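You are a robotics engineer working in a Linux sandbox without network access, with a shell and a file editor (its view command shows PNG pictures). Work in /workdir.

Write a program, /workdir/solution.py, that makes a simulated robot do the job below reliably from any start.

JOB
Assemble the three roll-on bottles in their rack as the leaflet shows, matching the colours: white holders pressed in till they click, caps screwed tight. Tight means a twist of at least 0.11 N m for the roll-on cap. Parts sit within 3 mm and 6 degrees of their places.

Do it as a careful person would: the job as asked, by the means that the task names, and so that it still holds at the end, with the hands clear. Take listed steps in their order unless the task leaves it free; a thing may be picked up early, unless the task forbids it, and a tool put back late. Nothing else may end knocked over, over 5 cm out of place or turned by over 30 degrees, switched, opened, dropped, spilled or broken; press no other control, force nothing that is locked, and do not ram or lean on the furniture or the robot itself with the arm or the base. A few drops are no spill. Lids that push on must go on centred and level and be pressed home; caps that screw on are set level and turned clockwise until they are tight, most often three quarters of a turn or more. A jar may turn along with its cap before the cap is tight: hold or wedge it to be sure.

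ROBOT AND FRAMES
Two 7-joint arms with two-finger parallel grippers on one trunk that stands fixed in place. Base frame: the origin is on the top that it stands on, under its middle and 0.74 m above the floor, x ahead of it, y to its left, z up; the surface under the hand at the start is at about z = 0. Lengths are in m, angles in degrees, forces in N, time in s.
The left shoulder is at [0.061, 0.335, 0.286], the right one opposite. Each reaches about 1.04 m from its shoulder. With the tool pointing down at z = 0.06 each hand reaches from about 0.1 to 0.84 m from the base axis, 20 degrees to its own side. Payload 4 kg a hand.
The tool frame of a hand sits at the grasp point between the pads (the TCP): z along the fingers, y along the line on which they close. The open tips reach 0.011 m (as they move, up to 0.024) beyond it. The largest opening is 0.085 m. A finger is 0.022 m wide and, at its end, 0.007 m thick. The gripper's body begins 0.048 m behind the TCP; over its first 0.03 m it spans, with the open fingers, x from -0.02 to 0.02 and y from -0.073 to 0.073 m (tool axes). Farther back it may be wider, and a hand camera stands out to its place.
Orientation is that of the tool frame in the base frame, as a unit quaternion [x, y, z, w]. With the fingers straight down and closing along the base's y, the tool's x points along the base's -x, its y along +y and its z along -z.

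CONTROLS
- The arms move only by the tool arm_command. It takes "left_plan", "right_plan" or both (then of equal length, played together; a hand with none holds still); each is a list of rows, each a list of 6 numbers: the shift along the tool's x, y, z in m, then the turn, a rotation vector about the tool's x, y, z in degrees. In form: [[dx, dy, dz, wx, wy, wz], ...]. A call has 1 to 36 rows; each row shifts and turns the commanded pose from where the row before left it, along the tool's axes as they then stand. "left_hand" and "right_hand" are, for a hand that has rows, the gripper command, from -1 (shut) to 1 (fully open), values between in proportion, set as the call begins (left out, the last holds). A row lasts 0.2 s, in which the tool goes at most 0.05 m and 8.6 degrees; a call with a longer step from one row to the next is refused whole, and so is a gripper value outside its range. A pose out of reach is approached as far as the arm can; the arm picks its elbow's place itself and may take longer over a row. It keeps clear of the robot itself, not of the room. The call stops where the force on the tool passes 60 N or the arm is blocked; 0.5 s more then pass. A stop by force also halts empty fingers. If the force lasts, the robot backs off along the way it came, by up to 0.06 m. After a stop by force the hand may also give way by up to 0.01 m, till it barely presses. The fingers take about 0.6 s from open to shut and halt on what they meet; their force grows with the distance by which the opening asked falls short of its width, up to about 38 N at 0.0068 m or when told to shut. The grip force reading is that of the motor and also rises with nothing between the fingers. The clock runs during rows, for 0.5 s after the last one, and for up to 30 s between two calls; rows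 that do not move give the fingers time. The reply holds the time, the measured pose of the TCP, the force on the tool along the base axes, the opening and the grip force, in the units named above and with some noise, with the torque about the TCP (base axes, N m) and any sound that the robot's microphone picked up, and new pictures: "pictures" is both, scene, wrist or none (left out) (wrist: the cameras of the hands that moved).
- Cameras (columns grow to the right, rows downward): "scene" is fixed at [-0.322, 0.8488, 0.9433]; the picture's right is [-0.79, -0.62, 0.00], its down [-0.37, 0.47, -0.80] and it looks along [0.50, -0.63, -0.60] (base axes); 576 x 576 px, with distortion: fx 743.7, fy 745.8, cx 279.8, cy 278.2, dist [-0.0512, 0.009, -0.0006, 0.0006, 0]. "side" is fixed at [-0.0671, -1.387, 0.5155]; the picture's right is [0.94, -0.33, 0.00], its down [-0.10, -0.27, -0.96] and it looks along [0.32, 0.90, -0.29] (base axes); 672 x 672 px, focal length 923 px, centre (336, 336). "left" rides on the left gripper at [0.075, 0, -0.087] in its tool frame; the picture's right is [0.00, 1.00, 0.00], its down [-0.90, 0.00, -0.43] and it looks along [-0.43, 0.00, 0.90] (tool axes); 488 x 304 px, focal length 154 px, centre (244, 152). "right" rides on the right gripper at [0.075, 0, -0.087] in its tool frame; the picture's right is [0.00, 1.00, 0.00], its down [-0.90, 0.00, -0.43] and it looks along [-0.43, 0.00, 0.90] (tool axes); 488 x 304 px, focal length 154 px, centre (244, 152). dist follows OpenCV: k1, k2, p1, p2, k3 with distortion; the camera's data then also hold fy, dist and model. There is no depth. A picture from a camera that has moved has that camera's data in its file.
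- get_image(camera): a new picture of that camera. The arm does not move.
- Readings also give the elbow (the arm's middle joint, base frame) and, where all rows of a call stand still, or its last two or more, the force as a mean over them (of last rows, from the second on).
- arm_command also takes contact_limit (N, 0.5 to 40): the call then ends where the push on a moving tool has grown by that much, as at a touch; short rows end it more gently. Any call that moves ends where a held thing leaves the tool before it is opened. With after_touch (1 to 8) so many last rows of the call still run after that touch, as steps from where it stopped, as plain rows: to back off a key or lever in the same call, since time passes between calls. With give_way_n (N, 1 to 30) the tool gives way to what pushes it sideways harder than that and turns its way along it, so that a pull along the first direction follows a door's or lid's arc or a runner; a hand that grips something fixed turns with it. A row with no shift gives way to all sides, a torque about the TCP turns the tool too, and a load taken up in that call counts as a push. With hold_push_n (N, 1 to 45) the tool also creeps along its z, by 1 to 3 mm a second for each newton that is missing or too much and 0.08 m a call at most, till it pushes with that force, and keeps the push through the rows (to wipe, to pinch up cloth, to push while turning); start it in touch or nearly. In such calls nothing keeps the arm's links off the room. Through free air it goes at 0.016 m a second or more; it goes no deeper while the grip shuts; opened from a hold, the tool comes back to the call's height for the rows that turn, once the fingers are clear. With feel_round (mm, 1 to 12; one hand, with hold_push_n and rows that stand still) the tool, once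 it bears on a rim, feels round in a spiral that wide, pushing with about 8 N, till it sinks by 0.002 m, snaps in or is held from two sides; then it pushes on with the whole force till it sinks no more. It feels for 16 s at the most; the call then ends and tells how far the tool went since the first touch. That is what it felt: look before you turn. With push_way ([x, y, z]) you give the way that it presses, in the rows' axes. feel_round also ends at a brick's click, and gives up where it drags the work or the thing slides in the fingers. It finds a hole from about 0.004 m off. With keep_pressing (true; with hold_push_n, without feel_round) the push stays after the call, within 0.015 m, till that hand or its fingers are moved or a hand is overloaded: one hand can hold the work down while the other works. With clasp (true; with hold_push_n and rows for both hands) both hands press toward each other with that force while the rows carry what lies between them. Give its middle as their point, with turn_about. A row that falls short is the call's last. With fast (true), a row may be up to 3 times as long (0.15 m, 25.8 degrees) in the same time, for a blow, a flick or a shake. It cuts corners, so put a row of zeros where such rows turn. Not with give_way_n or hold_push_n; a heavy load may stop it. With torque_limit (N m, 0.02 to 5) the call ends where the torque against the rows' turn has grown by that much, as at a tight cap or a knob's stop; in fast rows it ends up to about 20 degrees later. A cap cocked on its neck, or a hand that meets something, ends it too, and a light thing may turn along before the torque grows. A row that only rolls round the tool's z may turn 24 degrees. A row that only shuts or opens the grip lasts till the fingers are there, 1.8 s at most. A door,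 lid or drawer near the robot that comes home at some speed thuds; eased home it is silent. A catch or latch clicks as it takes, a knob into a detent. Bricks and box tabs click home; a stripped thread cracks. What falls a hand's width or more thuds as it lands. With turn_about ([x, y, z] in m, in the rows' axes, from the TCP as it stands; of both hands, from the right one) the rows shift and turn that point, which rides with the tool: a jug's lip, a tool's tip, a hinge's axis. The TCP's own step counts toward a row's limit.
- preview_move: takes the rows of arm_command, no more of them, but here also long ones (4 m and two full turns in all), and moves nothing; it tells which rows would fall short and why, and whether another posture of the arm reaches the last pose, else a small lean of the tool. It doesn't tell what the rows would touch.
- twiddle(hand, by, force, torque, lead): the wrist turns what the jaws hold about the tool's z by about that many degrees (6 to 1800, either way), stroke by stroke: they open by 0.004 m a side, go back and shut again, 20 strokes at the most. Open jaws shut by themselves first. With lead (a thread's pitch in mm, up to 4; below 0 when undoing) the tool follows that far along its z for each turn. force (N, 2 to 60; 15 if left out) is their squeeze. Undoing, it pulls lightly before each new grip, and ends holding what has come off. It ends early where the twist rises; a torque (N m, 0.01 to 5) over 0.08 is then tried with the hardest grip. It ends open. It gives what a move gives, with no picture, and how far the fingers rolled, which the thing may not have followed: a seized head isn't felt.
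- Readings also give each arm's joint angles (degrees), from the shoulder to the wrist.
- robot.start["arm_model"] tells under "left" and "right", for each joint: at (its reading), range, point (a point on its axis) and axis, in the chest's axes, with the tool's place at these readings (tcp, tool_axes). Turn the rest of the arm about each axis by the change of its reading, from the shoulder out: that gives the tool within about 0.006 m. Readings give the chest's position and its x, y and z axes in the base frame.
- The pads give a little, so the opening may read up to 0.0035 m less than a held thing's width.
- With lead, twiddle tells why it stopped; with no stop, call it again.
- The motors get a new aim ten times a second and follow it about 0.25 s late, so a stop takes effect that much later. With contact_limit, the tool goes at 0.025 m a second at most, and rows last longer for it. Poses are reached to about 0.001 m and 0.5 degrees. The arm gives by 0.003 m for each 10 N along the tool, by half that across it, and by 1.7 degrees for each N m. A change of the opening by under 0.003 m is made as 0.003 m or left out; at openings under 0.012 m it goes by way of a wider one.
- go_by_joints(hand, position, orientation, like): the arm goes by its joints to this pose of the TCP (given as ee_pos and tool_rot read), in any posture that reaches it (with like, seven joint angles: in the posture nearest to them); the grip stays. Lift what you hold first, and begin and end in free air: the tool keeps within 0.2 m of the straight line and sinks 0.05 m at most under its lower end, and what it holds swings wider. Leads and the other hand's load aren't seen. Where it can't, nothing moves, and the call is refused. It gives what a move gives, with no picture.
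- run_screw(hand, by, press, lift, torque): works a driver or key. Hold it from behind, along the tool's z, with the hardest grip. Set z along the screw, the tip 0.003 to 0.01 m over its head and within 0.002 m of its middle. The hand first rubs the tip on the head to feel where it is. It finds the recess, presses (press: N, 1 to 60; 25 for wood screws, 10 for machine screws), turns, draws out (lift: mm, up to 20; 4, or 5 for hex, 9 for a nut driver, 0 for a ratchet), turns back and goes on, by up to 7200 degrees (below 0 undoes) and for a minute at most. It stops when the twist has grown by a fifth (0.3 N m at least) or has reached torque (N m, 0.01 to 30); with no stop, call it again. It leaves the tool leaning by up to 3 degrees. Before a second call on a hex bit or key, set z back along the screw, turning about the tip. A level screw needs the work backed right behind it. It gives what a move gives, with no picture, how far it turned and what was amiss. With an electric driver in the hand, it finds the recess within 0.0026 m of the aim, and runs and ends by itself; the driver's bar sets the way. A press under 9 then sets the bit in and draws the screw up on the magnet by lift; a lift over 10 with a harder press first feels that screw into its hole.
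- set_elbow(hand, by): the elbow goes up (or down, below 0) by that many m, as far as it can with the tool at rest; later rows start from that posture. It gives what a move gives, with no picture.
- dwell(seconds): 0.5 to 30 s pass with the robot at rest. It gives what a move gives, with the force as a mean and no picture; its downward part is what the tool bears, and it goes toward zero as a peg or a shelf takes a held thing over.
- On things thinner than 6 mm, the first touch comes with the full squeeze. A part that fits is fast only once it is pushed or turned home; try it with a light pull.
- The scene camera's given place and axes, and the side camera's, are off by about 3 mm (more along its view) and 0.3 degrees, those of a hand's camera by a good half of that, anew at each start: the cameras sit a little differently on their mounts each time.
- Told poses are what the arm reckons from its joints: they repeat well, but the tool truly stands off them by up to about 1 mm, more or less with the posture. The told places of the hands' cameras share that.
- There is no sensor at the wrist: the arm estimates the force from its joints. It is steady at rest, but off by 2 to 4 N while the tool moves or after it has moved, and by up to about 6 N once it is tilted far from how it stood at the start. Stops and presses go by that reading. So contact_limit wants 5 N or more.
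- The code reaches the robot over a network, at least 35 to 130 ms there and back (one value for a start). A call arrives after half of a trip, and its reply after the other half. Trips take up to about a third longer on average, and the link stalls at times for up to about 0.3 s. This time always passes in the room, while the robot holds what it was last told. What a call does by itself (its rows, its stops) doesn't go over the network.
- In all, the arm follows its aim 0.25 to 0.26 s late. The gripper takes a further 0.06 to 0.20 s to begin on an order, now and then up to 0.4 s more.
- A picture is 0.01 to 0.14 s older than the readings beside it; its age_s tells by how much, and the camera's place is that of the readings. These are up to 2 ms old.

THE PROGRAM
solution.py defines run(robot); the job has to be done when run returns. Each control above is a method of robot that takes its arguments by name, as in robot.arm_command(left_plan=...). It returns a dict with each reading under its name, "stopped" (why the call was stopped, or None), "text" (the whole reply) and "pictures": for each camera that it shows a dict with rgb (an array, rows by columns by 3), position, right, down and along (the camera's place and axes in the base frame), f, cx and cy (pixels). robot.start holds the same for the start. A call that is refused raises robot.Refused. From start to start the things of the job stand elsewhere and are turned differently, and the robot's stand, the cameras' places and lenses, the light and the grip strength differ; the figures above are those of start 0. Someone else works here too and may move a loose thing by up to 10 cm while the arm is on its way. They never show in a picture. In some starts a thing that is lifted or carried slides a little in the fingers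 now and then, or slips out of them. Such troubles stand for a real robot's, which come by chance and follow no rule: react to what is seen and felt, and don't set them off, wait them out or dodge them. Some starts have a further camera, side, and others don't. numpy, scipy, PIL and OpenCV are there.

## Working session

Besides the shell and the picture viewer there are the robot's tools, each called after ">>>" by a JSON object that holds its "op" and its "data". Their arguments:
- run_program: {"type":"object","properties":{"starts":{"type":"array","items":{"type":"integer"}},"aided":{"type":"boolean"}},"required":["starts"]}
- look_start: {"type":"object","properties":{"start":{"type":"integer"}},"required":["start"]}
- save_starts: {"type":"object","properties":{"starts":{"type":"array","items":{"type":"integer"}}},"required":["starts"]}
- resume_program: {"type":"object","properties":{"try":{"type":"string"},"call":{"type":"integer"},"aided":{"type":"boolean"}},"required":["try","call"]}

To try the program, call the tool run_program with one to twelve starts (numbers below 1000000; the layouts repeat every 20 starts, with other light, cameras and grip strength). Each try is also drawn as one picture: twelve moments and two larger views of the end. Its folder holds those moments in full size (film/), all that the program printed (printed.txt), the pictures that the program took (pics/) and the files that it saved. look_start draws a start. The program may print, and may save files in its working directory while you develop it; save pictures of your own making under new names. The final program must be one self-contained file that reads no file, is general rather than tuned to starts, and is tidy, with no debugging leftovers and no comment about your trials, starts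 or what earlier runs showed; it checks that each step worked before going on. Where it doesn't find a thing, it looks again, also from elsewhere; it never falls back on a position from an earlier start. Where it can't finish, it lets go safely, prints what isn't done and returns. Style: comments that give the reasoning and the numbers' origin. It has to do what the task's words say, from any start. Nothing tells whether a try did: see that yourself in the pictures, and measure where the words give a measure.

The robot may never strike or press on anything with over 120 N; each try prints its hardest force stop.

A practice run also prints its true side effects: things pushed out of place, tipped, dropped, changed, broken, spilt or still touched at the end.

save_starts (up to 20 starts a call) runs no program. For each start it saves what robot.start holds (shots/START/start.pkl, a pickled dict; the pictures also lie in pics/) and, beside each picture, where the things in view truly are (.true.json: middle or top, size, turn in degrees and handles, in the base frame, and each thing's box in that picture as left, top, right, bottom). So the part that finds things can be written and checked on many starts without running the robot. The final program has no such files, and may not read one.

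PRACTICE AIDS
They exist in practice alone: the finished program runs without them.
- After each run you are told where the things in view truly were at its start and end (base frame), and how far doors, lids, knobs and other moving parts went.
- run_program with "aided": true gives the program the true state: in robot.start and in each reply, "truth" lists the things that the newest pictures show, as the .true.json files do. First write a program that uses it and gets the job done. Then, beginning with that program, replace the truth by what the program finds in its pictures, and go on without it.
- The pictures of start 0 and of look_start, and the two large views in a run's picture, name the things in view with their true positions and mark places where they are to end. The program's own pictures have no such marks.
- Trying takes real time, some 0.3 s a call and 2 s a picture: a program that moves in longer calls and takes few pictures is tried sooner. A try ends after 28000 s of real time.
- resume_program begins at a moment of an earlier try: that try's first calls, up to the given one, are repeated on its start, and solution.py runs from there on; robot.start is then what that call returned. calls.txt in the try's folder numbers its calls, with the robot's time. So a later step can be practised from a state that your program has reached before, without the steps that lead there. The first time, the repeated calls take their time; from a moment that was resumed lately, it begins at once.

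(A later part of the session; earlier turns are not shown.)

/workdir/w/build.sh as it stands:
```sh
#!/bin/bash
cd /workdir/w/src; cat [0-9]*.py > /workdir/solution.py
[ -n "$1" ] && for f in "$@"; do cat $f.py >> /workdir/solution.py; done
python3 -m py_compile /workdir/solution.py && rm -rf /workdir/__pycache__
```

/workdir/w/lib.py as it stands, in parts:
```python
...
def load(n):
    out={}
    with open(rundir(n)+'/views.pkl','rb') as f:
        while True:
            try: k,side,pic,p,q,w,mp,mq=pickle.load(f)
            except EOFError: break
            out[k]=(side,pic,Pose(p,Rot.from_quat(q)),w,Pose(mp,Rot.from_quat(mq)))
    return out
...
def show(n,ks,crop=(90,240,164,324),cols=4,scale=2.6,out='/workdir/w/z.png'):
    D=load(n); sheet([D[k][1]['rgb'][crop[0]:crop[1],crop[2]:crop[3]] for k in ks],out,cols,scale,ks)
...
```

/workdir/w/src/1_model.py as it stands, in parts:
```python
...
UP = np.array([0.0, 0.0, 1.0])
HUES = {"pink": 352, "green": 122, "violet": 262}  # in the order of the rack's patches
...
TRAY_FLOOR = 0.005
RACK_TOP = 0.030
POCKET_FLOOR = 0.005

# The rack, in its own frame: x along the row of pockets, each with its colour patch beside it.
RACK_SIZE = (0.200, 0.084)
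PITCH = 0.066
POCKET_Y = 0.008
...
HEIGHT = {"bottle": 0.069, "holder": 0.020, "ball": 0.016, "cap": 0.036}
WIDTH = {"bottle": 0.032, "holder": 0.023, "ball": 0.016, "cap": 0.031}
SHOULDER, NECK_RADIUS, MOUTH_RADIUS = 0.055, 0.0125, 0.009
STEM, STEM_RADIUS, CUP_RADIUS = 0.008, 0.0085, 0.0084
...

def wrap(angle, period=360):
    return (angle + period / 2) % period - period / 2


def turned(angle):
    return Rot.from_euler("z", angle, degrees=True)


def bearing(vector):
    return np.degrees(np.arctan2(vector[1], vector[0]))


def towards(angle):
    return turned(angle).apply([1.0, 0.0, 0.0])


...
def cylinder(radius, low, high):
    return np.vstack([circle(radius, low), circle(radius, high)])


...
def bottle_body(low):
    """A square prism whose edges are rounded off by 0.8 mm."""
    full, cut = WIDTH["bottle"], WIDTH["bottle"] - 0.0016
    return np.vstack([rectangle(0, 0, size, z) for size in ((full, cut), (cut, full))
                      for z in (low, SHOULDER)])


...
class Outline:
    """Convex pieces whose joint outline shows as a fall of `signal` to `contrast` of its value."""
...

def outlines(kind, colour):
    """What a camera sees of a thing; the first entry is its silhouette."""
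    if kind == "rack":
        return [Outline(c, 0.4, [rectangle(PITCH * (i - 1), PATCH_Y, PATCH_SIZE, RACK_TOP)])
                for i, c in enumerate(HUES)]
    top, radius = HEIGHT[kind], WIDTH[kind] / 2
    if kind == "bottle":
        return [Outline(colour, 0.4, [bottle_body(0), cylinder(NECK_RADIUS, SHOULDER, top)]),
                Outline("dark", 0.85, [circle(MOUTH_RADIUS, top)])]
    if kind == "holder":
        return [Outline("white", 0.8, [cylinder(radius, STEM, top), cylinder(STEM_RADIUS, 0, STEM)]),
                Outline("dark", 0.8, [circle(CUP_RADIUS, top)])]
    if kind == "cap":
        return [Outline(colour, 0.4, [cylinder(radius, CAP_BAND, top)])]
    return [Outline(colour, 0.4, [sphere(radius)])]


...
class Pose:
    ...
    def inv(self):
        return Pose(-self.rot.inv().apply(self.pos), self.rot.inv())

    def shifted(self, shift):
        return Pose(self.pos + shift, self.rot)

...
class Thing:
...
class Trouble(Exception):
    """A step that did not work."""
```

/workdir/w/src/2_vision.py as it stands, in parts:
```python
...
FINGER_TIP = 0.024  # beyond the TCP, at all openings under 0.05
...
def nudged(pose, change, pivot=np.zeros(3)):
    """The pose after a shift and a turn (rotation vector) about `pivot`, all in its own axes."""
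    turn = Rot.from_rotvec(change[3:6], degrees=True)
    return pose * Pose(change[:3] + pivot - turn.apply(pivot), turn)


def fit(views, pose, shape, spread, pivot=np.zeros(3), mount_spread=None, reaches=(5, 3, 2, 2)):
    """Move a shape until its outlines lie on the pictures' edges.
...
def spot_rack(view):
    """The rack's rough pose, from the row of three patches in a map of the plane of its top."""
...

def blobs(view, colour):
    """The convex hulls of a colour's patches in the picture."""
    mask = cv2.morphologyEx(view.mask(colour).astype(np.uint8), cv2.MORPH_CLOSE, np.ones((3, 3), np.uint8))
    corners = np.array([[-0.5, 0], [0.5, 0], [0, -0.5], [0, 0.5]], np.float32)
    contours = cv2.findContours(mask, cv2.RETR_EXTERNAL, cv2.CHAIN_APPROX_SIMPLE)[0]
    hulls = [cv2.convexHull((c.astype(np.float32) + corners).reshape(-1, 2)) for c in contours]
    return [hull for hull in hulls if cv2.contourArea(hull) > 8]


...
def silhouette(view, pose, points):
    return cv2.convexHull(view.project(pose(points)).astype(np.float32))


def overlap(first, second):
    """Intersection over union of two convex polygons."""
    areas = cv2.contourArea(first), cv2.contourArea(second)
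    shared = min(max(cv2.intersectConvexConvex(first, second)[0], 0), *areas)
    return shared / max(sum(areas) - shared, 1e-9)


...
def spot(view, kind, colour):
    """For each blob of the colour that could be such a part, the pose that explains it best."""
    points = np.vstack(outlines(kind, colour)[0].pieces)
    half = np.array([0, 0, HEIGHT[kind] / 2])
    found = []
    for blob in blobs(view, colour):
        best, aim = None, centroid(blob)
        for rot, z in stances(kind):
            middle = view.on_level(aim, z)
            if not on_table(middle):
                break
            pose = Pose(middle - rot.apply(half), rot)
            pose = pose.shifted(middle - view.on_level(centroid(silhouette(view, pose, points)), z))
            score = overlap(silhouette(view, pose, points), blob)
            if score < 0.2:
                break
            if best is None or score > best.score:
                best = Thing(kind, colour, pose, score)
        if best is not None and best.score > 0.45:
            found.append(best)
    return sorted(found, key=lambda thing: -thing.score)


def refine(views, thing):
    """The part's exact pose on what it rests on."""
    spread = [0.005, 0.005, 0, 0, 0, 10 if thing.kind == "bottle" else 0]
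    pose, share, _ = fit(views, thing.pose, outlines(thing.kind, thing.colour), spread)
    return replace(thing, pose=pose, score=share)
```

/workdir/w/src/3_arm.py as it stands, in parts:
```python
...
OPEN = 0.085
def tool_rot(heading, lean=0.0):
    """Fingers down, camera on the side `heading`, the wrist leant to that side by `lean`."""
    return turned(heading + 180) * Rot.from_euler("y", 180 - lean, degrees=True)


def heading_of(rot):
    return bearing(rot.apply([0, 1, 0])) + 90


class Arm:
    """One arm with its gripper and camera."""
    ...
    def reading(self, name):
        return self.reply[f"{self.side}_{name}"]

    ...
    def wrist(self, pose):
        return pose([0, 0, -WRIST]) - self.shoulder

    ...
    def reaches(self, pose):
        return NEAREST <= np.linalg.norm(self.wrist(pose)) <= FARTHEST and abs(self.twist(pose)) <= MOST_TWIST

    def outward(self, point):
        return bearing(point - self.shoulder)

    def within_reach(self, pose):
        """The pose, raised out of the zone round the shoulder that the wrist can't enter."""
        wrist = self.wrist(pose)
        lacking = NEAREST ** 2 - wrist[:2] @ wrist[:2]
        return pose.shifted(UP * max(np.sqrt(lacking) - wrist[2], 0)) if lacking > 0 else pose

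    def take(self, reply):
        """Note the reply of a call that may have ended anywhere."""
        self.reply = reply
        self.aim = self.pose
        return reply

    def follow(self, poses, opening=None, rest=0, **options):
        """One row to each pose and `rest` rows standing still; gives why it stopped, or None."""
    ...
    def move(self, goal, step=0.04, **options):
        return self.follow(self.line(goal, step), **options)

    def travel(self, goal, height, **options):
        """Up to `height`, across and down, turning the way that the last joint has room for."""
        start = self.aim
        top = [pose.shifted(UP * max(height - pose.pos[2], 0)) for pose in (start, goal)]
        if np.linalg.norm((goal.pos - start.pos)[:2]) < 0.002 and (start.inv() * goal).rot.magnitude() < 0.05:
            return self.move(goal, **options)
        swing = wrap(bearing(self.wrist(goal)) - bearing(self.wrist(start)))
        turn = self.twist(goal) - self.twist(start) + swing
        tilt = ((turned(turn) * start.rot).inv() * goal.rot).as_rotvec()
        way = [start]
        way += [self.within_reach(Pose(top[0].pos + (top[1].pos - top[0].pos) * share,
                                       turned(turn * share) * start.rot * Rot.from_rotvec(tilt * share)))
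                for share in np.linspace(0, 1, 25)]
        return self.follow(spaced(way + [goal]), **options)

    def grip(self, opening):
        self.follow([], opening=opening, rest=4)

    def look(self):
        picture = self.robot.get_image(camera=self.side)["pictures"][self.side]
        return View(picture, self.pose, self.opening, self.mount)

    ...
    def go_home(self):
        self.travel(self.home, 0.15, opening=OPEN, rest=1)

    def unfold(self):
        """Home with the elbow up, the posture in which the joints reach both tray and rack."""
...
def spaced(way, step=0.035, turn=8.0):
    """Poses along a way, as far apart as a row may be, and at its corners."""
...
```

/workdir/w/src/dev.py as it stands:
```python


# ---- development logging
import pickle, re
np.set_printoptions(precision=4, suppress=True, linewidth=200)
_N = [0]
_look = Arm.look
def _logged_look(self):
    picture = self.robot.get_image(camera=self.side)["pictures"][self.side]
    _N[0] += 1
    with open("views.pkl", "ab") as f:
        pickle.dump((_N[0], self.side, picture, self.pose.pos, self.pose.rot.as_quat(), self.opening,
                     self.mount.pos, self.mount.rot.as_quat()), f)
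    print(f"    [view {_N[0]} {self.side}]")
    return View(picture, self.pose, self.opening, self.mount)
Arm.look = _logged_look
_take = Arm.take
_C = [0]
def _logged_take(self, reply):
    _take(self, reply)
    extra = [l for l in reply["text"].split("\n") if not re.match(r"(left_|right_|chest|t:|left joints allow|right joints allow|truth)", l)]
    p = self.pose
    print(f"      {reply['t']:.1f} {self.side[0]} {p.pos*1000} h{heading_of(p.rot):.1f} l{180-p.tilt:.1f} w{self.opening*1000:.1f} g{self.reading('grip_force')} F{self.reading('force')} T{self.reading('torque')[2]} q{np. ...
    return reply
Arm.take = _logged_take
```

>>> {"op": "resume_program", "data": {"try": "008_start0", "call": 139}}

```text
start 0: the program ran to its end; ended at 301 s after 50 calls; force stops 0; side effects: none; picture: runs/009_start0/film.png
truly, at the start (base frame, m): capping rack middle [0.258, -0.022, 0.015], turned 140.0 degrees; roll-on bottle middle [0.451, 0.275, 0.04], turned -77.0 degrees; roller ball middle [0.3, -0.457, 0.013], turned -90.0 degrees; roll-on bottle middle [0.468, 0.205, 0.04], turned -77.0 degrees; roller ball middle [0.3, -0.313, 0.013], turned -90.0 degrees; roll-on bottle middle [0.435, 0.345, 0.04], turned -77.0 degrees; roller ball middle [0.3, -0.385, 0.013], turned -90.0 degrees; ball holder middle [0.318, 0.318, 0.015], turned -77.0 degrees; roll-on cap middle [0.42, -0.313, 0.023], turned -90.0 degrees; ball holder middle [0.334, 0.248, 0.015], turned -77.0 degrees; roll-on cap middle [0.42, -0.385, 0.023], turned -90.0 degrees; ball holder middle [0.351, 0.178, 0.015], turned -77.0 degrees; roll-on cap middle [0.42, -0.457, 0.023], turned -90.0 degrees; second roll-on tray middle [0.36, -0.385, 0.006], turned -90.0 degrees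; first roll-on tray middle [0.393, 0.261, 0.006], turned -77.0 degrees; roll-on leaflet middle [0.621, -0.444, 0.133], turned -91.0 degrees
truly, at the end (base frame, m): capping rack middle [0.268, -0.025, 0.015], turned 102.0 degrees; roll-on bottle middle [0.451, 0.275, 0.04], turned -77.0 degrees; roller ball middle [0.3, -0.457, 0.013], turned -90.0 degrees; roll-on bottle middle [0.26, -0.027, 0.045], turned -169.0 degrees; roller ball middle [0.26, -0.026, 0.089], turned 23.0 degrees; roll-on bottle middle [0.435, 0.345, 0.04], turned -77.0 degrees; roller ball middle [0.3, -0.385, 0.013], turned -90.0 degrees; ball holder middle [0.318, 0.318, 0.015], turned -77.0 degrees; roll-on cap middle [0.42, -0.313, 0.023], turned -90.0 degrees; ball holder middle [0.26, -0.027, 0.081], turned -142.0 degrees; roll-on cap middle [0.26, -0.027, 0.084], turned 154.0 degrees; ball holder middle [0.351, 0.178, 0.015], turned -77.0 degrees; roll-on cap middle [0.42, -0.457, 0.023], turned -90.0 degrees; first roll-on tray middle [0.393, 0.261, 0.006], turned -77.0 degrees; second roll-on tray middle [0.36, -0.385, 0.006], turned -90.0 degrees
      276.5 r [254.2 -25.9 104.4] h60.6 l0.1 w30.7 g37.7 F[-2.9, 1.1, 0.4] T0.59 q[ 10  61 -86 118  65  74 -62] 
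      277.8 r [254.7 -26.8 104.1] h55.5 l0.4 w30.7 g37.9 F[-3.6, 2.2, 0.5] T0.47 q[  9  60 -85 118  64  72 -66] 
      279.2 r [254.2 -26.9 104. ] h50.7 l0.2 w30.7 g38.1 F[-4.5, 2.2, 1.1] T0.62 q[ 10  59 -84 118  64  71 -71] 
      280.6 r [253.6 -27.3 104.3] h45.4 l0.4 w30.7 g37.6 F[-4.8, 2.2, 0.6] T0.48 q[ 10  59 -84 118  64  71 -76] 
      281.9 r [253.4 -27.1 104.1] h40.3 l0.5 w31.3 g38.2 F[-3.8, 0.8, 1.2] T0.47 q[ 10  58 -83 118  63  70 -80] 
      283.3 r [254.2 -26.7 103.7] h35.1 l0.6 w31.3 g38.1 F[-4.5, 0.8, -0.1] T0.33 q[ 10  57 -82 118  62  68 -84] 
      284.6 r [253.9 -26.5 103.8] h30.2 l0.5 w30.7 g37.6 F[-3.6, 1.7, 0.3] T0.25 q[ 10  56 -81 118  62  68 -90] 
      286.0 r [254.1 -26.4 103.8] h25.1 l0.6 w30.4 g37.5 F[-3.8, 3.2, -0.4] T0.08 q[ 10  55 -80 118  62  66 -94] 
      287.4 r [254.2 -26.4 103.8] h20.3 l0.5 w30.4 g37.8 F[-3.6, 4.0, 1.7] T0.5 q[ 10  54 -79 118  61  65 -98] 
      288.9 r [254.7 -26.2 104.1] h15.2 l0.3 w29.9 g37.7 F[-1.4, 3.4, 1.2] T0.44 q[  10   54  -79  118   61   65 -103] 
      290.2 r [255.3 -26.7 104. ] h10.4 l0.3 w30.4 g37.3 F[-2.5, 4.3, 0.4] T0.38 q[  10   53  -78  118   60   64 -106] 
      291.6 r [254.8 -26.6 103.8] h5.6 l0.0 w30.4 g37.7 F[1.4, 2.6, 0.7] T0.63 q[  11   52  -76  118   59   63 -111] 
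      293.0 r [254.9 -26.9 103.8] h0.7 l0.3 w30.7 g37.1 F[1.0, 2.3, 0.2] T0.44 q[  11   51  -76  118   59   62 -115] 
      294.3 r [254.3 -26.5 104. ] h-4.7 l0.3 w31.3 g37.7 F[-1.8, 3.1, 0.4] T0.45 q[  11   50  -74  118   58   61 -120] 
      295.7 r [254.6 -26.1 104. ] h-9.5 l0.4 w31.3 g38.1 F[-0.9, 3.9, -0.4] T0.36 q[  11   49  -73  118   57   60 -123] 
      297.2 r [254.4 -25.4 104. ] h-14.8 l0.3 w30.7 g38.0 F[0.4, 3.3, 1.0] T0.27 q[  12   49  -73  118   56   60 -128] 
      298.5 r [255.1 -25.5 104. ] h-19.7 l0.3 w30.7 g37.8 F[0.5, 5.1, -0.1] T0.34 q[  12   48  -72  118   56   58 -132] 
      300.5 r [255.2 -25.6 104. ] h-19.5 l0.5 w42.3 g0.0 F[-1.3, 1.0, 0.3] T0.02 q[  12   48  -72  118   56   58 -132] 
      301.3 r [254.1 -27.4 144.7] h-20.3 l0.2 w42.3 g0.0 F[-1.8, 0.2, 0.2] T-0.13 q[   9   44  -76  115   49   63 -128] 
    [view 1 right]
[0.04, 0.04, 0.14, 0.04, 0.19, 0.22, 0.13, 0.24, 0.48, 0.58, 0.57, 0.62, 0.58, 0.49, 0.38, 0.32, 0.31, 0.26, 0.11, 0.41, 0.62, 0.45, 0.31, 0.24, 0.21, 0.32, 0.42, 0.59, 0.47, 0.62, 0.48, 0.47, 0.33, 0.25, 0.08, 0.5, 0.44, 0.38, 0.63, 0.44, 0.45, 0.36, 0.27, 0.34]
```

```bash
cd /workdir; grep -v "T[-0-9.]* q\[[^]]*\] $" $(ls -d runs/* | tail -1)/printed.txt | cut -c1-300
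```

```text
    [view 1 right]
[0.04, 0.04, 0.14, 0.04, 0.19, 0.22, 0.13, 0.24, 0.48, 0.58, 0.57, 0.62, 0.58, 0.49, 0.38, 0.32, 0.31, 0.26, 0.11, 0.41, 0.62, 0.45, 0.31, 0.24, 0.21, 0.32, 0.42, 0.59, 0.47, 0.62, 0.48, 0.47, 0.33, 0.25, 0.08, 0.5, 0.44, 0.38, 0.63, 0.44, 0.45, 0.36, 0.27, 0.34]
```

```bash
cd /workdir/w
python3 - <<'E'
import re
s=open('src/1_model.py').read()
s=s.replace("POCKET_FLOOR = 0.005\n","")
s=s.replace('''

def wrap(angle''','''
# The height of each part's foot when it is home, felt with the fingers.
HOME = {"bottle": 0.010, "holder": 0.071, "ball": 0.081, "cap": 0.066}


def wrap(angle''',1)
s=s.replace('''def outlines(kind, colour):
    """What a camera sees of a thing; the first entry is its silhouette."""''','''def outlines(kind, colour, seated=False):
    """What a camera sees of a thing, loose or in its seat; the first entry is its silhouette."""''')
s=s.replace('''        return [Outline(colour, 0.4, [bottle_body(0), cylinder(NECK_RADIUS, SHOULDER, top)]),''','''        body = bottle_body(RACK_TOP - HOME[kind] if seated else 0)
        return [Outline(colour, 0.4, [body, cylinder(NECK_RADIUS, SHOULDER, top)]),''')
s=s.replace('''        return [Outline("white", 0.8, [cylinder(radius, STEM, top), cylinder(STEM_RADIUS, 0, STEM)]),
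''','''        stem = [] if seated else [cylinder(STEM_RADIUS, 0, STEM)]
        return [Outline("white", 0.8, [cylinder(radius, STEM, top)] + stem),
''')
open('src/1_model.py','w').write(s)

s=open('src/2_vision.py').read()
s=s.replace('''def blobs(view, colour):
    """The convex hulls of a colour's patches in the picture."""
    mask = cv2.morphologyEx(view.mask(colour).astype(np.uint8), cv2.MORPH_CLOSE, np.ones((3, 3), np.uint8))
''','''def blobs(view, kind, colour):
    """The convex hulls of a colour's patches in the picture, joined across a bottle's labels."""
    gap = int(view.focal * 0.025 / view.camera.pos[2]) | 1 if kind == "bottle" else 3
    mask = cv2.morphologyEx(view.mask(colour).astype(np.uint8), cv2.MORPH_CLOSE, np.ones((gap, gap), np.uint8))
''')
s=s.replace("for blob in blobs(view, colour):","for blob in blobs(view, kind, colour):")
s=s.replace('''def refine(views, thing):''','''def agreement(view, thing):
    """How well a picture's blobs match a part that was spotted in another picture."""
    shape = silhouette(view, thing.pose, np.vstack(outlines(thing.kind, thing.colour)[0].pieces))
    return max((overlap(shape, blob) for blob in blobs(view, thing.kind, thing.colour)), default=0.0)


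def refine(views, thing):''')
open('src/2_vision.py','w').write(s)

s=open('src/3_arm.py').read()
s=s.replace('''        turn = self.twist(goal) - self.twist(start) + swing
''','''        joint = -self.sign * self.reading("joint angles")[6]
        turn = self.twist(goal) - (joint + wrap(self.twist(start) - joint)) + swing
''')
s=s.replace('''        return self.follow(spaced(way + [goal]), **options)
''','''        stopped = self.follow(spaced(way + [goal]), **options)
        if not stopped:
            self.lift_elbow()
        return stopped

    def lift_elbow(self):
        """Turns of the tool swing the elbow aside bit by bit, which ends at joint limits."""
        aside = towards(bearing(self.wrist(self.pose)) + 90) @ (self.reading("elbow") - self.shoulder)
        if abs(aside) > 0.1:
            self.take(self.robot.set_elbow(hand=self.side, by=0.3))
''')
s=s.replace('''    def grip(self, opening):''','''    def turn(self, angle, step, **options):
        """Roll about the tool's z, clockwise from above, by `step` a row."""
        count = int(abs(angle) / step) + 1
        return self.follow([nudged(self.aim, np.r_[np.zeros(5), angle * k / count])
                            for k in range(1, count + 1)], **options)

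    def rise(self, by, **options):
        return self.move(self.aim.shifted(UP * by), **options)

    def grip(self, opening):''')
open('src/3_arm.py','w').write(s)
E
cat > src/4_job.py <<'E'
# ---------------------------------------------------------------------------------- the job

# How far above a part's foot the finger tips take it: a bottle clear of the rack's top, a holder
# by the upper 9 mm of its cup, a ball 3 mm under its middle, a cap by its upper 22 mm.
GRIP = {"bottle": 0.035, "holder": 0.011, "ball": 0.0052, "cap": 0.014}
CLEAR = 0.118  # a capped bottle in the rack is 0.102 high
TOUCH = 7  # N; the force reading is off by up to 4 N in motion
LEANS = (0, 5, 8, 11, 14, 17, 20)

# Upright cylinders (x, y, radius, top) round the robot's own mast and the arms' feet.
ROBOT = [(0.0, 0.0, 0.075, 0.11), (-0.04, 0.0, 0.04, 0.5), (0.06, 0.33, 0.06, 0.4), (0.06, -0.33, 0.06, 0.4)]


def clearance(tool, opening, obstacles):
    """The least gap between the hand, as a few balls, and upright cylinders."""
    half = opening / 2
    balls = np.array([[0.075, 0, -0.087, 0.03]] + [ball for side in (-1, 1) for ball in (
        [0, side * (half + 0.002), 0.015, 0.011], [0, side * (half + 0.01), -0.015, 0.015],
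        [0, side * 0.05, -0.06, 0.025])])
    centres, cylinders = tool(balls[:, :3]), np.array(obstacles)
    beside = np.linalg.norm(centres[:, None, :2] - cylinders[:, :2], axis=2) - cylinders[:, 2]
    above = centres[:, 2:] - cylinders[:, 3]
    return (np.hypot(np.maximum(beside, 0), np.maximum(above, 0)) - balls[:, 3:]).min()


def hold_for(kind, lean):
    """An upright part's pose in the frame of a tool that takes it with this lean."""
    rot = tool_rot(0, lean).inv()
    # A leaning finger reaches lower with one corner: a ball goes near that, to spare its seat.
    aside = 0.006 if kind == "ball" and lean else 0.0
    dip = (0.011 - aside) * np.sin(np.radians(lean)) if kind == "ball" else 0.0
    return Pose(np.array([aside, 0, FINGER_TIP]) - rot.apply(UP * (GRIP[kind] + dip * 0.7)), rot)


def tool_for(held, foot, heading):
    """The tool's pose that stands the held part upright at `foot`."""
    return Pose(np.array(foot, float), turned(heading)) * held.inv()


class Job:
    def __init__(self, robot):
        self.robot = robot
        self.left, self.right = Arm(robot, "left"), Arm(robot, "right")
        self.rack = None
        self.offsets = {colour: np.zeros(3) for colour in HUES}  # of the bottles in their pockets
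        self.tops = dict.fromkeys(HUES, RACK_TOP)  # how high each pocket is built up
        self.survey = []  # the latest pictures of a tray

    # -- the rack

    def seat(self, colour, z):
        """The point at height z on the axis of that colour's bottle."""
        return self.rack([PITCH * (list(HUES).index(colour) - 1), POCKET_Y, z] + self.offsets[colour])

    def find_rack(self, arm):
        """Look for the rack from above; gives the picture that showed it."""
        for x, y, heading in ((0.23, 0.04, 0), (0.23, -0.06, -30 * arm.sign), (0.33, 0.12, 0), (0.18, 0.04, 40)):
            arm.travel(Pose(np.array([x, y, 0.28]), tool_rot(heading)), 0.2, rest=1)
            view = arm.look()
            pose = spot_rack(view)
            if pose is not None:
                pose, share, _ = fit([view], pose, outlines("rack", None), [0.005, 0.005, 0, 0, 0, 4])
                if share > 0.5:
                    self.rack = pose
                    return view
        raise Trouble("the rack is not to be seen")

    def calibrate(self, arm):
        """The camera sits up to 2 mm off its told place, and a pocket leaves 0.75 mm of play.

        Turned round the tool's axis, a wrong mount makes the rack seem to wander; the mount is
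        the one for which it stands still.
        """
        for _ in range(3):
            views = [self.find_rack(arm)]
            for twist in (-120, -40, 40, 120):
                heading = arm.outward(self.rack.pos) + twist
                arm.travel(arm.within_reach(Pose(self.rack.pos + UP * 0.12, tool_rot(heading))), 0.12, rest=2)
                views.append(arm.look())
            rack, share, mount = fit(views, self.rack, outlines("rack", None), [0.005, 0.005, 0, 0, 0, 4],
                                     mount_spread=[0.002] * 3 + [0.25] * 3)
            note("calibration", rack.pos, rack.yaw, share, mount.pos, mount.rot.as_rotvec(degrees=True))
            if share > 0.9:
                self.rack, arm.mount = rack, mount
                return
        raise Trouble(f"the {arm.side} camera's pictures of the rack don't agree")

    def track_rack(self, view):
        """Correct the rack's pose from a close picture; false if it isn't where it was."""
        pose, share, _ = fit([view], self.rack, outlines("rack", None), [0.003, 0.003, 0, 0, 0, 1.5])
        note("rack", (pose.pos - self.rack.pos) * 1000, wrap(pose.yaw - self.rack.yaw), share)
        if share > 0.4:
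            self.rack = pose
        return share > 0.4

    def obstacles(self, but=None):
        return ROBOT + [(*self.seat(colour, 0)[:2], 0.02, top) for colour, top in self.tops.items() if colour != but]

    def seat_heading(self, arm, held, kind, colour):
        """The best way to turn the hand over a seat, and what it costs."""
        options = []
        # A bottle fits its pocket four ways.  The patches show best with the camera on their side.
        for turn in range(-180, 180, 90 if kind == "bottle" else 15):
            heading = self.rack.yaw - 90 + turn
            tool = tool_for(held, self.seat(colour, HOME[kind]), heading)
            if arm.reaches(tool):
                gap = clearance(tool, WIDTH[kind] + 0.012, self.obstacles(but=colour))
                options.append(((turn / 90) ** 2 + (arm.twist(tool) / 140) ** 4 + max(0.012 - gap, 0) * 800, heading))
        return min(options, default=(np.inf, None))

    # -- loose parts

    def survey_poses(self, arm):
        """Pairs of places to look from: over the arm's own tray, then further and further round."""
        for x, y in ((0.35, 0.36), (0.33, 0.1), (0.4, 0.55), (0.33, -0.15)):
            yield [Pose(np.array([x, (y + aside) * arm.sign, 0.27]), tool_rot(0)) for aside in (0.05, -0.05)]

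    def loose(self, view, kind, colour):
        """The parts of that sort that a picture shows away from the rack."""
        return [thing for thing in spot(view, kind, colour)
                if (abs(self.rack.inv()(thing.middle)[:2]) > np.array(RACK_SIZE) / 2).any()]

    def best_in_survey(self, kind, colour):
        """Only a real part, not a drawing on the leaflet, is at one place in both pictures."""
        found = [replace(thing, score=min(thing.score, agreement(other, thing)))
                 for view, other in zip(self.survey, self.survey[::-1]) for thing in self.loose(view, kind, colour)]
        note("survey", [(thing.pose.pos.round(3).tolist(), round(thing.score, 2)) for thing in found])
        return max((thing for thing in found if thing.score > 0.5), key=lambda thing: thing.score, default=None)

    def find(self, arm, kind, colour):
        thing = self.best_in_survey(kind, colour)
        for pair in self.survey_poses(arm):
            if thing is not None:
                break
            self.survey = []
            for pose in pair:
                arm.travel(pose, CLEAR + FINGER_TIP, opening=OPEN, rest=1)
                self.survey.append(arm.look())
            thing = self.best_in_survey(kind, colour)
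        if thing is None:
            raise Trouble(f"no {colour} {kind} is to be seen")
        return thing

    def plan_grip(self, arm, thing, colour, others):
        """The hold and heading that reach both the part and its seat, with the least lean."""
        kind, options = thing.kind, []
        for lean in LEANS:
            held = hold_for(kind, lean)
            carried = held if kind != "ball" else hold_for(kind, 0)
            at_seat = self.seat_heading(arm, carried, kind, colour)[0]
            for turn in range(0, 360, 90 if kind == "bottle" else 10):
                tool = tool_for(held, thing.pose.pos, thing.pose.yaw + turn)
                if arm.reaches(tool):
                    gap = clearance(tool, WIDTH[kind] + 0.018, self.obstacles() + others)
                    # The leaflet stands behind the trays, so the camera had better not.
                    ahead = max(tool([0.075, 0, -0.087])[0] - 0.42, 0)
                    cost = lean + at_seat + (arm.twist(tool) / 100) ** 2 + max(0.012 - gap, 0) * 800 + 30 * ahead
                    options.append((cost, lean, thing.pose.yaw + turn))
        cost, lean, heading = min(options, default=(np.inf, None, None))
        if cost == np.inf:
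            raise Trouble(f"the {thing} is out of reach")
        return hold_for(kind, lean), heading

    def pick(self, arm, kind, colour):
        """Take a part; gives it with its pose in the tool's frame."""
        shade = "white" if kind == "holder" else colour
        thing = self.find(arm, kind, shade)
        top = TRAY_FLOOR + HEIGHT[kind]
        for _ in range(4):
            held, heading = self.plan_grip(arm, thing, colour, [])
            tool = tool_for(held, thing.pose.pos, heading)
            arm.travel(tool.shifted(UP * (top + 0.025 - TRAY_FLOOR - GRIP[kind])), CLEAR + FINGER_TIP,
                       opening=WIDTH[kind] + 0.018, rest=2)
            view = arm.look()
            seen = [refine([view], candidate) for candidate in self.loose(view, kind, shade)[:5]]
            note("close", [(t.pose.pos.round(4).tolist(), round(t.pose.yaw, 1), round(t.score, 2)) for t in seen])
            seen = [candidate for candidate in seen if candidate.score > 0.55]
            if not seen:
                self.survey = []
                raise Trouble(f"the {thing} is not where it was")
            expected, thing = thing, min(seen, key=lambda t: np.linalg.norm(t.middle - thing.middle))
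            skew = wrap(thing.pose.yaw - heading, 90) if kind == "bottle" else 0
            if np.linalg.norm(thing.middle - expected.middle) < 0.008 and abs(skew) < 10:
                break
        else:
            raise Trouble(f"the {thing} doesn't keep its place")
        if kind == "holder":
            self.survey = []
        tool = tool_for(held, thing.pose.pos, heading + skew)
        arm.move(tool.shifted(UP * (top + 0.006 - TRAY_FLOOR - GRIP[kind])))
        if arm.move(tool, contact_limit=TOUCH) and arm.pose.pos[2] > tool.pos[2] + 0.002:
            arm.rise(0.05)
            raise Trouble(f"the fingers met something on the way to the {thing}")
        arm.grip(WIDTH[kind] - 0.008)
        if abs(arm.opening - WIDTH[kind]) > 0.004:
            arm.grip(WIDTH[kind] + 0.018)
            arm.rise(0.05)
            raise Trouble(f"the fingers missed the {thing}")
        # The fingers centre the part between them; the rest is as the tool really stood.
        held = Pose(arm.pose.inv()(thing.pose.pos) * [1, 0, 1], held.rot)
        if kind == "ball":
            level = hold_for(kind, 0).rot
            held = Pose(held(UP * HEIGHT[kind] / 2) - level.apply(UP * HEIGHT[kind] / 2), level)
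        part = Thing(kind, shade, held)
        self.in_hand(arm.look(), part)
        return part

    def in_hand(self, view, part):
        """The held part's pose in the tool's frame, as a picture shows it."""
        pivot = part.pose.inv()([0, 0, FINGER_TIP - 0.005])
        spread = [0.003, 0.0005, 0.003, 0, 0 if part.kind == "ball" else 4, 0]
        pose, share, _ = fit([view], view.tool * part.pose, outlines(part.kind, part.colour), spread, pivot)
        change = part.pose.inv() * view.tool.inv() * pose
        note("in hand", change.pos * 1000, change.rot.as_rotvec(degrees=True)[1].round(1), round(share, 2))
        return replace(part, pose=view.tool.inv() * pose, score=share)

    # -- putting parts in

    def check_grip(self, arm, part):
        if arm.opening < WIDTH[part.kind] - 0.005:
            raise Trouble(f"the {part} slipped out of the fingers")

    def bring(self, arm, part, colour):
        """Carry a part to just over its seat; gives the tool's pose for a height of its foot."""
        for _ in range(3):
            heading = self.seat_heading(arm, part.pose, part.kind, colour)[1]
            if heading is None:
                raise Trouble(f"the seat of the {part} is out of reach")
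            hover = tool_for(part.pose, self.seat(colour, self.tops[colour] + 0.015), heading)
            arm.travel(hover, CLEAR + hover.pos[2] - self.tops[colour] - 0.015, rest=2)
            self.check_grip(arm, part)
            view, turn = arm.look(), heading - self.rack.yaw
            self.in_hand(view, part)
            if self.track_rack(view):
                return lambda z: tool_for(part.pose, self.seat(colour, z), self.rack.yaw + turn)
            self.find_rack(arm)
        raise Trouble("the rack doesn't keep its place")

    def lower(self, arm, part, tool_at, start, end):
        """Line up with the foot at `start`, then go down to a touch; gives the foot's height."""
        arm.move(tool_at(start), rest=1)
        note("lined up", (arm.pose.pos - tool_at(start).pos) * 1000)
        arm.move(tool_at(end), contact_limit=TOUCH)
        self.check_grip(arm, part)
        foot = (arm.pose * part.pose).pos[2]
        note("foot", foot, (arm.pose.pos - tool_at(foot).pos) * 1000)
        return foot

    def let_go(self, arm, part, by):
        arm.grip(WIDTH[part.kind] + 0.012)
        arm.rise(by, rest=2)

    def inspect(self, view, kind, colour):
        """Fit a part at its seat; gives how much of its outline is there."""
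        self.track_rack(view)
        pose = Pose(self.seat(colour, HOME[kind]), self.rack.rot)
        shape = outlines(kind, "white" if kind == "holder" else colour, seated=True)
        seen, share, _ = fit([view], pose, shape, [0.001, 0.001, 0, 0, 0, 1.5 if kind == "bottle" else 0], reaches=(3, 2, 2))
        note("inspect", kind, (pose.inv() * seen).pos * 1000, share)
        return share

    def put_bottle(self, arm, part, colour):
        tool_at = self.bring(arm, part, colour)
        foot = self.lower(arm, part, tool_at, RACK_TOP + 0.003, HOME["bottle"] - 0.004)
        if foot > HOME["bottle"] + 0.004:
            arm.follow([], rest=3, hold_push_n=10, feel_round=4)
            note("felt", (arm.pose * part.pose).pos - self.seat(colour, 0))
        self.let_go(arm, part, 0.06)
        self.inspect(arm.look(), "bottle", colour)

    def put_holder(self, arm, part, colour):
        tool_at = self.bring(arm, part, colour)
        self.lower(arm, part, tool_at, self.tops[colour] + 0.003, HOME["holder"] - 0.002)
        for force in (15, 28, 40):
            arm.follow([], rest=8, hold_push_n=force, push_way=arm.pose.rot.inv().apply(-UP).tolist())
            note("pressed", force, (arm.pose * part.pose).pos - self.seat(colour, 0))
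            if "snap" in arm.reply["text"]:
                break
        self.let_go(arm, part, 0.03)
        self.inspect(arm.look(), "holder", colour)

    def put_ball(self, arm, part, colour):
        tool_at = self.bring(arm, part, colour)
        rest = self.tops[colour] + 0.001 - (part.pose.pos[2] - FINGER_TIP)
        self.lower(arm, part, tool_at, self.tops[colour] + 0.003, rest)
        self.let_go(arm, part, 0.025)
        self.inspect(arm.look(), "ball", colour)

    def put_cap(self, arm, part, colour):
        tool_at = self.bring(arm, part, colour)
        self.lower(arm, part, tool_at, 0.094, HOME["cap"] - 0.002)
        total = 0
        for stroke in range(10):
            room = min(arm.twist(arm.aim) + 100, 200)
            before = heading_of(arm.pose.rot)
            stopped = None
            while room > 10 and not stopped:
                stopped = arm.turn(min(room, 200), 7, hold_push_n=4, torque_limit=0.3)
                room = 0
            total += (before - heading_of(arm.pose.rot)) % 360
            if stopped:
                arm.follow([], rest=4)
            loaded = arm.reading("torque")[2]
            arm.grip(WIDTH["cap"] + 0.011)
            note("stroke", total, loaded, arm.reading("torque")[2], (arm.pose * part.pose).pos - self.seat(colour, 0))
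            if stopped and loaded - arm.reading("torque")[2] > 0.2:
                break
            if not stopped:
                arm.turn(arm.twist(arm.aim) - 100, 20)
            arm.grip(0)
        arm.rise(0.05, rest=2)
        self.inspect(arm.look(), "cap", colour)

    def assemble(self, arm, kind, put):
        for colour in HUES:
            for _ in range(4):
                note("=====", kind, colour)
                try:
                    put(arm, self.pick(arm, kind, colour), colour)
                    self.tops[colour] = HOME[kind] + HEIGHT[kind]
                    break
                except Trouble as trouble:
                    print(f"Trying again: {trouble}.")
                    self.survey = []
                    arm.rise(0.04, rest=3)
                    arm.look()
            else:
                raise Trouble(f"the {colour} bottle's {kind} is not in place")

    def do(self):
        self.right.unfold()
        self.left.unfold()
        self.calibrate(self.right)
        self.right.go_home()
        self.calibrate(self.left)
        self.assemble(self.left, "bottle", self.put_bottle)
        self.assemble(self.left, "holder", self.put_holder)
        self.left.go_home()
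        self.survey = []
        self.assemble(self.right, "ball", self.put_ball)
        self.assemble(self.right, "cap", self.put_cap)
        self.right.go_home()


def run(robot):
    try:
        Job(robot).do()
    except Trouble as trouble:
        print(f"Not done: {trouble}.")
E
cat >> src/dev.py <<'E'
def note(*a): print("  #", *a)
import time as _time
_run = run
def run(robot):
    t0 = _time.time()
    try: _run(robot)
    finally: print("real", round(_time.time() - t0), "cpu", round(_time.process_time()))
E
./build.sh dev
```

```text
(no output)
```

>>> {"op": "run_program", "data": {"starts": [1,7]}}

```text
start 1: the program ran to its end; ended at 174 s after 106 calls; force stops 0; side effects: none; picture: runs/010_start1/film.png
truly, at the start (base frame, m): capping rack middle [0.14, -0.039, 0.015], turned 69.0 degrees; roll-on bottle middle [0.422, 0.405, 0.04], turned -96.0 degrees; roller ball middle [0.244, -0.375, 0.013], turned -87.0 degrees; roll-on bottle middle [0.415, 0.333, 0.04], turned -96.0 degrees; roller ball middle [0.237, -0.231, 0.013], turned -87.0 degrees; roll-on bottle middle [0.43, 0.477, 0.04], turned -96.0 degrees; roller ball middle [0.24, -0.303, 0.013], turned -87.0 degrees; ball holder middle [0.311, 0.489, 0.015], turned -96.0 degrees; roll-on cap middle [0.356, -0.225, 0.023], turned -87.0 degrees; ball holder middle [0.303, 0.418, 0.015], turned -96.0 degrees; roll-on cap middle [0.36, -0.296, 0.023], turned -87.0 degrees; ball holder middle [0.295, 0.346, 0.015], turned -96.0 degrees; roll-on cap middle [0.364, -0.368, 0.023], turned -87.0 degrees; roll-on leaflet middle [0.56, -0.33, 0.133], turned -90.0 degrees; second roll-on tray middle [0.3, -0.3, 0.006], turned -87.0 degrees; first roll-on tray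 middle [0.363, 0.411, 0.006], turned -96.0 degrees
truly, at the end (base frame, m): capping rack middle [0.14, -0.039, 0.015], turned 69.0 degrees; roll-on bottle middle [0.109, -0.097, 0.045], turned 159.0 degrees; roller ball middle [0.244, -0.375, 0.013], turned -87.0 degrees; roll-on bottle middle [0.132, -0.036, 0.045], turned 159.0 degrees; roller ball middle [0.237, -0.231, 0.013], turned -87.0 degrees; roll-on bottle middle [0.157, 0.026, 0.045], turned 69.0 degrees; roller ball middle [0.24, -0.303, 0.013], turned -87.0 degrees; ball holder middle [0.311, 0.489, 0.015], turned -96.0 degrees; roll-on cap middle [0.356, -0.225, 0.023], turned -87.0 degrees; ball holder middle [0.303, 0.418, 0.015], turned -96.0 degrees; roll-on cap middle [0.36, -0.296, 0.023], turned -87.0 degrees; ball holder middle [0.295, 0.346, 0.015], turned -96.0 degrees; roll-on cap middle [0.364, -0.368, 0.023], turned -87.0 degrees; first roll-on tray middle [0.363, 0.411, 0.006], turned -96.0 degrees; second roll-on tray middle [0.3, -0.3, 0.006], turned -87.0 degrees; roll-on leaflet middle [0.56, -0.33, 0.133], turned -90.0 degrees
 157.9 l [303.2 418.4  74. ] h20.0 l0.2 w41.6 g0.0 F[0.5, 1.1, -0.1] T-0.01 q[-13  21   8 139  -9  20   9] 
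    [view 31 left]
  # close [([0.0831, 0.6843, 0.005], np.float64(0.0), np.float64(0.37)), ([0.2538, 0.4472, 0.005], np.float64(0.0), 0.0), ([0.0591, 0.5972, 0.005], np.float64(0.0), 0.0)]
Trying again: the white holder is not where it was.
      159.6 l [303.6 418.2 114.4] h20.0 l0.2 w41.6 g0.0 F[0.9, -0.8, -2.7] T-0.2 q[-11  14  11 136  -5  30   6] 
    [view 32 left]
  # ===== holder pink
  # survey []
      161.4 l [349.6 410.2 269.5] h-0.1 l0.3 w84.8 g0.0 F[-0.2, 0.8, 0.0] T-0.07 q[ -7   2   9 112   0  66  16] 
    [view 33 left]
      162.8 l [349.9 309.5 269.9] h-0.1 l0.1 w84.8 g0.0 F[0.3, 1.4, -1.1] T0.12 q[  3   0  -1 114   0  66  -4] 
    [view 34 left]
  # survey [([0.302, 0.419, 0.005], 0.79), ([0.294, 0.347, 0.005], 0.84), ([0.089, 0.253, 0.005], 0.0), ([0.315, 0.499, 0.005], 0.4), ([0.056, 0.068, 0.005], 0.02), ([0.294, 0.348, 0.005], 0.83), ([0.308, 0.494, 0.005], 0.49), ([0.301, 0.42, 0.005], 0.8), ([0.169, -0.155, 0.005], 0.23), ([0.355, 0.692, 0.005], 0.0)]
      165.4 l [296.1 346.   74.4] h0.0 l5.2 w41.6 g0.0 F[-0.1, 0.4, 0.2] T-0.06 q[ -2  22   2 138  -1  26   5] 
    [view 35 left]
  # close []
Trying again: the white holder is not where it was.
      167.0 l [296.6 346.1 113.9] h0.0 l5.2 w41.6 g0.0 F[0.1, 0.0, -3.8] T-0.07 q[ -2  14   2 135  -1  36   5] 
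    [view 36 left]
  # ===== holder pink
  # survey []
      169.0 l [349.6 410.  270.1] h0.5 l0.2 w85.2 g0.1 F[-0.9, -0.6, -1.9] T0.05 q[ -9   2   7 112   0  66  16] 
    [view 37 left]
      170.4 l [349.7 309.3 270.2] h-0.1 l0.4 w85.2 g0.0 F[-0.8, 0.7, -1.9] T0.17 q[  2   0  -2 113   0  66  -4] 
    [view 38 left]
  # survey [([0.309, 0.492, 0.005], 0.77), ([0.301, 0.419, 0.005], 0.78), ([0.294, 0.346, 0.005], 0.84), ([0.092, 0.251, 0.005], 0.0), ([0.303, 0.316, 0.005], 0.25), ([0.072, 0.084, 0.005], 0.0), ([0.294, 0.348, 0.005], 0.84), ([0.301, 0.42, 0.005], 0.8), ([0.309, 0.494, 0.005], 0.79), ([0.284, 0.747, 0.005], 0.0), ([0.17, -0.154, 0.005], 0.28), ([0.355, 0.689, 0.005], 0.0)]
      173.0 l [295.7 346.5  73.7] h-0.1 l5.0 w40.8 g0.0 F[0.7, 0.4, -0.2] T0.02 q[ -2  22   3 138  -1  25   5] 
    [view 39 left]
  # close []
Trying again: the white holder is not where it was.
      174.4 l [296.5 346.7 113.4] h-0.1 l5.0 w40.8 g0.0 F[1.4, -1.0, -2.5] T-0.08 q[ -1  14   3 135   0  35   4] 
    [view 40 left]
Not done: the pink bottle's holder is not in place.
real 342 cpu 7

start 7: the program ran to its end; ended at 198 s after 114 calls; force stops 0; side effects: none; picture: runs/010_start7/film.png
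truly, at the start (base frame, m): capping rack middle [0.212, 0.196, 0.015], turned -149.0 degrees; roll-on bottle middle [0.415, 0.454, 0.04], turned -87.0 degrees; roller ball middle [0.245, -0.31, 0.013], turned -90.0 degrees; roll-on bottle middle [0.419, 0.382, 0.04], turned -87.0 degrees; roller ball middle [0.245, -0.166, 0.013], turned -90.0 degrees; roll-on bottle middle [0.411, 0.526, 0.04], turned -87.0 degrees; roller ball middle [0.245, -0.238, 0.013], turned -90.0 degrees; ball holder middle [0.291, 0.52, 0.015], turned -87.0 degrees; roll-on cap middle [0.365, -0.166, 0.023], turned -90.0 degrees; ball holder middle [0.295, 0.448, 0.015], turned -87.0 degrees; roll-on cap middle [0.365, -0.238, 0.023], turned -90.0 degrees; ball holder middle [0.299, 0.376, 0.015], turned -87.0 degrees; roll-on cap middle [0.365, -0.31, 0.023], turned -90.0 degrees; first roll-on tray middle [0.355, 0.451, 0.006], turned -87.0 degrees; second roll-on tray middle [0.305, -0.238, 0.006], turned -90.0 degrees; roll-on leaflet middle [0.57, -0.308, 0.133], turned -90.0 degrees
truly, at the end (base frame, m): capping rack middle [0.212, 0.196, 0.015], turned -149.0 degrees; roll-on bottle middle [0.273, 0.222, 0.045], turned -149.0 degrees; roller ball middle [0.245, -0.31, 0.013], turned -90.0 degrees; roll-on bottle middle [0.216, 0.189, 0.045], turned -149.0 degrees; roller ball middle [0.245, -0.166, 0.013], turned -90.0 degrees; roll-on bottle middle [0.402, -0.082, 0.016], turned -95.0 degrees; roller ball middle [0.245, -0.238, 0.013], turned -90.0 degrees; ball holder middle [0.291, 0.52, 0.015], turned -87.0 degrees; roll-on cap middle [0.365, -0.166, 0.023], turned -90.0 degrees; ball holder middle [0.295, 0.448, 0.015], turned -87.0 degrees; roll-on cap middle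 [0.365, -0.238, 0.023], turned -90.0 degrees; ball holder middle [0.299, 0.376, 0.015], turned -87.0 degrees; roll-on cap middle [0.365, -0.31, 0.023], turned -90.0 degrees; second roll-on tray middle [0.305, -0.238, 0.006], turned -90.0 degrees; roll-on leaflet middle [0.57, -0.308, 0.133], turned -90.0 degrees
   6  69 -52] 
    [view 39 left]
  # survey [([0.406, -0.07, 0.005], 0.28), ([0.367, -0.293, 0.005], 0.55), ([0.422, -0.078, 0.005], 0.41), ([0.366, -0.296, 0.005], 0.56)]
      177.9 l [ 353.7 -191.5  179.9] h226.6 l6.2 w50.4 g0.2 F[2.2, -0.1, 0.3] T-0.05 q[ 47  53 -42  58  38  83  50] left hand out of reach, approached as far as the arm can: row 18 (row 18: the arm would meet the other arm; short by 0.015 m and 8.0 degrees)
      179.6 l [ 353.4 -191.6  179.9] h226.7 l6.0 w50.4 g0.1 F[2.1, -0.4, -1.8] T0.13 q[ 55  48 -19  59  20  78  60] left hand out of reach, approached as far as the arm can: row 1
    [view 40 left]
  # close [([0.5356, -0.3299, 0.005], np.float64(72.7), np.float64(0.24)), ([0.355, -0.3023, 0.005], np.float64(28.7), np.float64(0.24)), ([0.3994, -0.1039, 0.005], np.float64(12.6), np.float64(0.26))]
Trying again: the violet bottle is not where it was.
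      181.5 l [ 353.7 -191.7  219.9] h226.7 l6.0 w50.4 g0.1 F[1.2, -0.6, -2.2] T0.11 q[ 56  47 -19  54  20  84  61] 
    [view 41 left]
  # ===== bottle violet
  # survey []
      186.2 l [353.5 410.5 270.1] h-0.3 l0.2 w85.1 g0.1 F[0.9, -1.3, -0.6] T0.04 q[  4   2  20 112  -1  66  17] 
    [view 42 left]
      187.8 l [350.1 309.8 270. ] h0.1 l0.1 w85.1 g0.2 F[-1.0, 0.1, 0.6] T0.09 q[ 14   0  10 114   0  66  -4] 
    [view 43 left]
  # survey [([0.408, -0.058, 0.005], 0.29)]
      189.8 l [329.7 148.9 268.9] h0.1 l0.2 w85.1 g0.0 F[0.5, -0.1, 0.7] T-0.01 q[ 29   5  -5 108   0  66 -34] 
    [view 44 left]
      191.4 l [330.4  50.3 270.4] h0.2 l0.2 w85.1 g0.1 F[1.0, 1.2, 0.0] T0.06 q[ 41  14  -6  98   2  69 -48] 
    [view 45 left]
  # survey [([0.406, -0.07, 0.005], 0.53), ([0.367, -0.293, 0.005], 0.55), ([0.406, -0.076, 0.005], 0.55), ([0.366, -0.295, 0.005], 0.55)]
      195.9 l [ 352.4 -193.6  179.1] h224.0 l5.8 w50.4 g0.1 F[0.9, 1.4, -0.9] T0.1 q[ 51  50 -31  58  29  80  58] left hand out of reach, approached as far as the arm can: row 18 (row 18: the arm would meet the other arm; short by 0.013 m and 7.0 degrees)
    [view 46 left]
  # close [([0.5364, -0.3302, 0.005], np.float64(72.5), np.float64(0.23)), ([0.3546, -0.3023, 0.005], np.float64(40.9), np.float64(0.19)), ([0.3995, -0.1038, 0.005], np.float64(12.4), np.float64(0.3))]
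Trying again: the violet bottle is not where it was.
      197.8 l [ 353.  -193.6  219. ] h224.1 l5.7 w50.4 g0.0 F[1.0, -0.4, -1.3] T0.14 q[ 51  49 -31  54  28  85  59] 
    [view 47 left]
Not done: the violet bottle's bottle is not in place.
real 374 cpu 11
```

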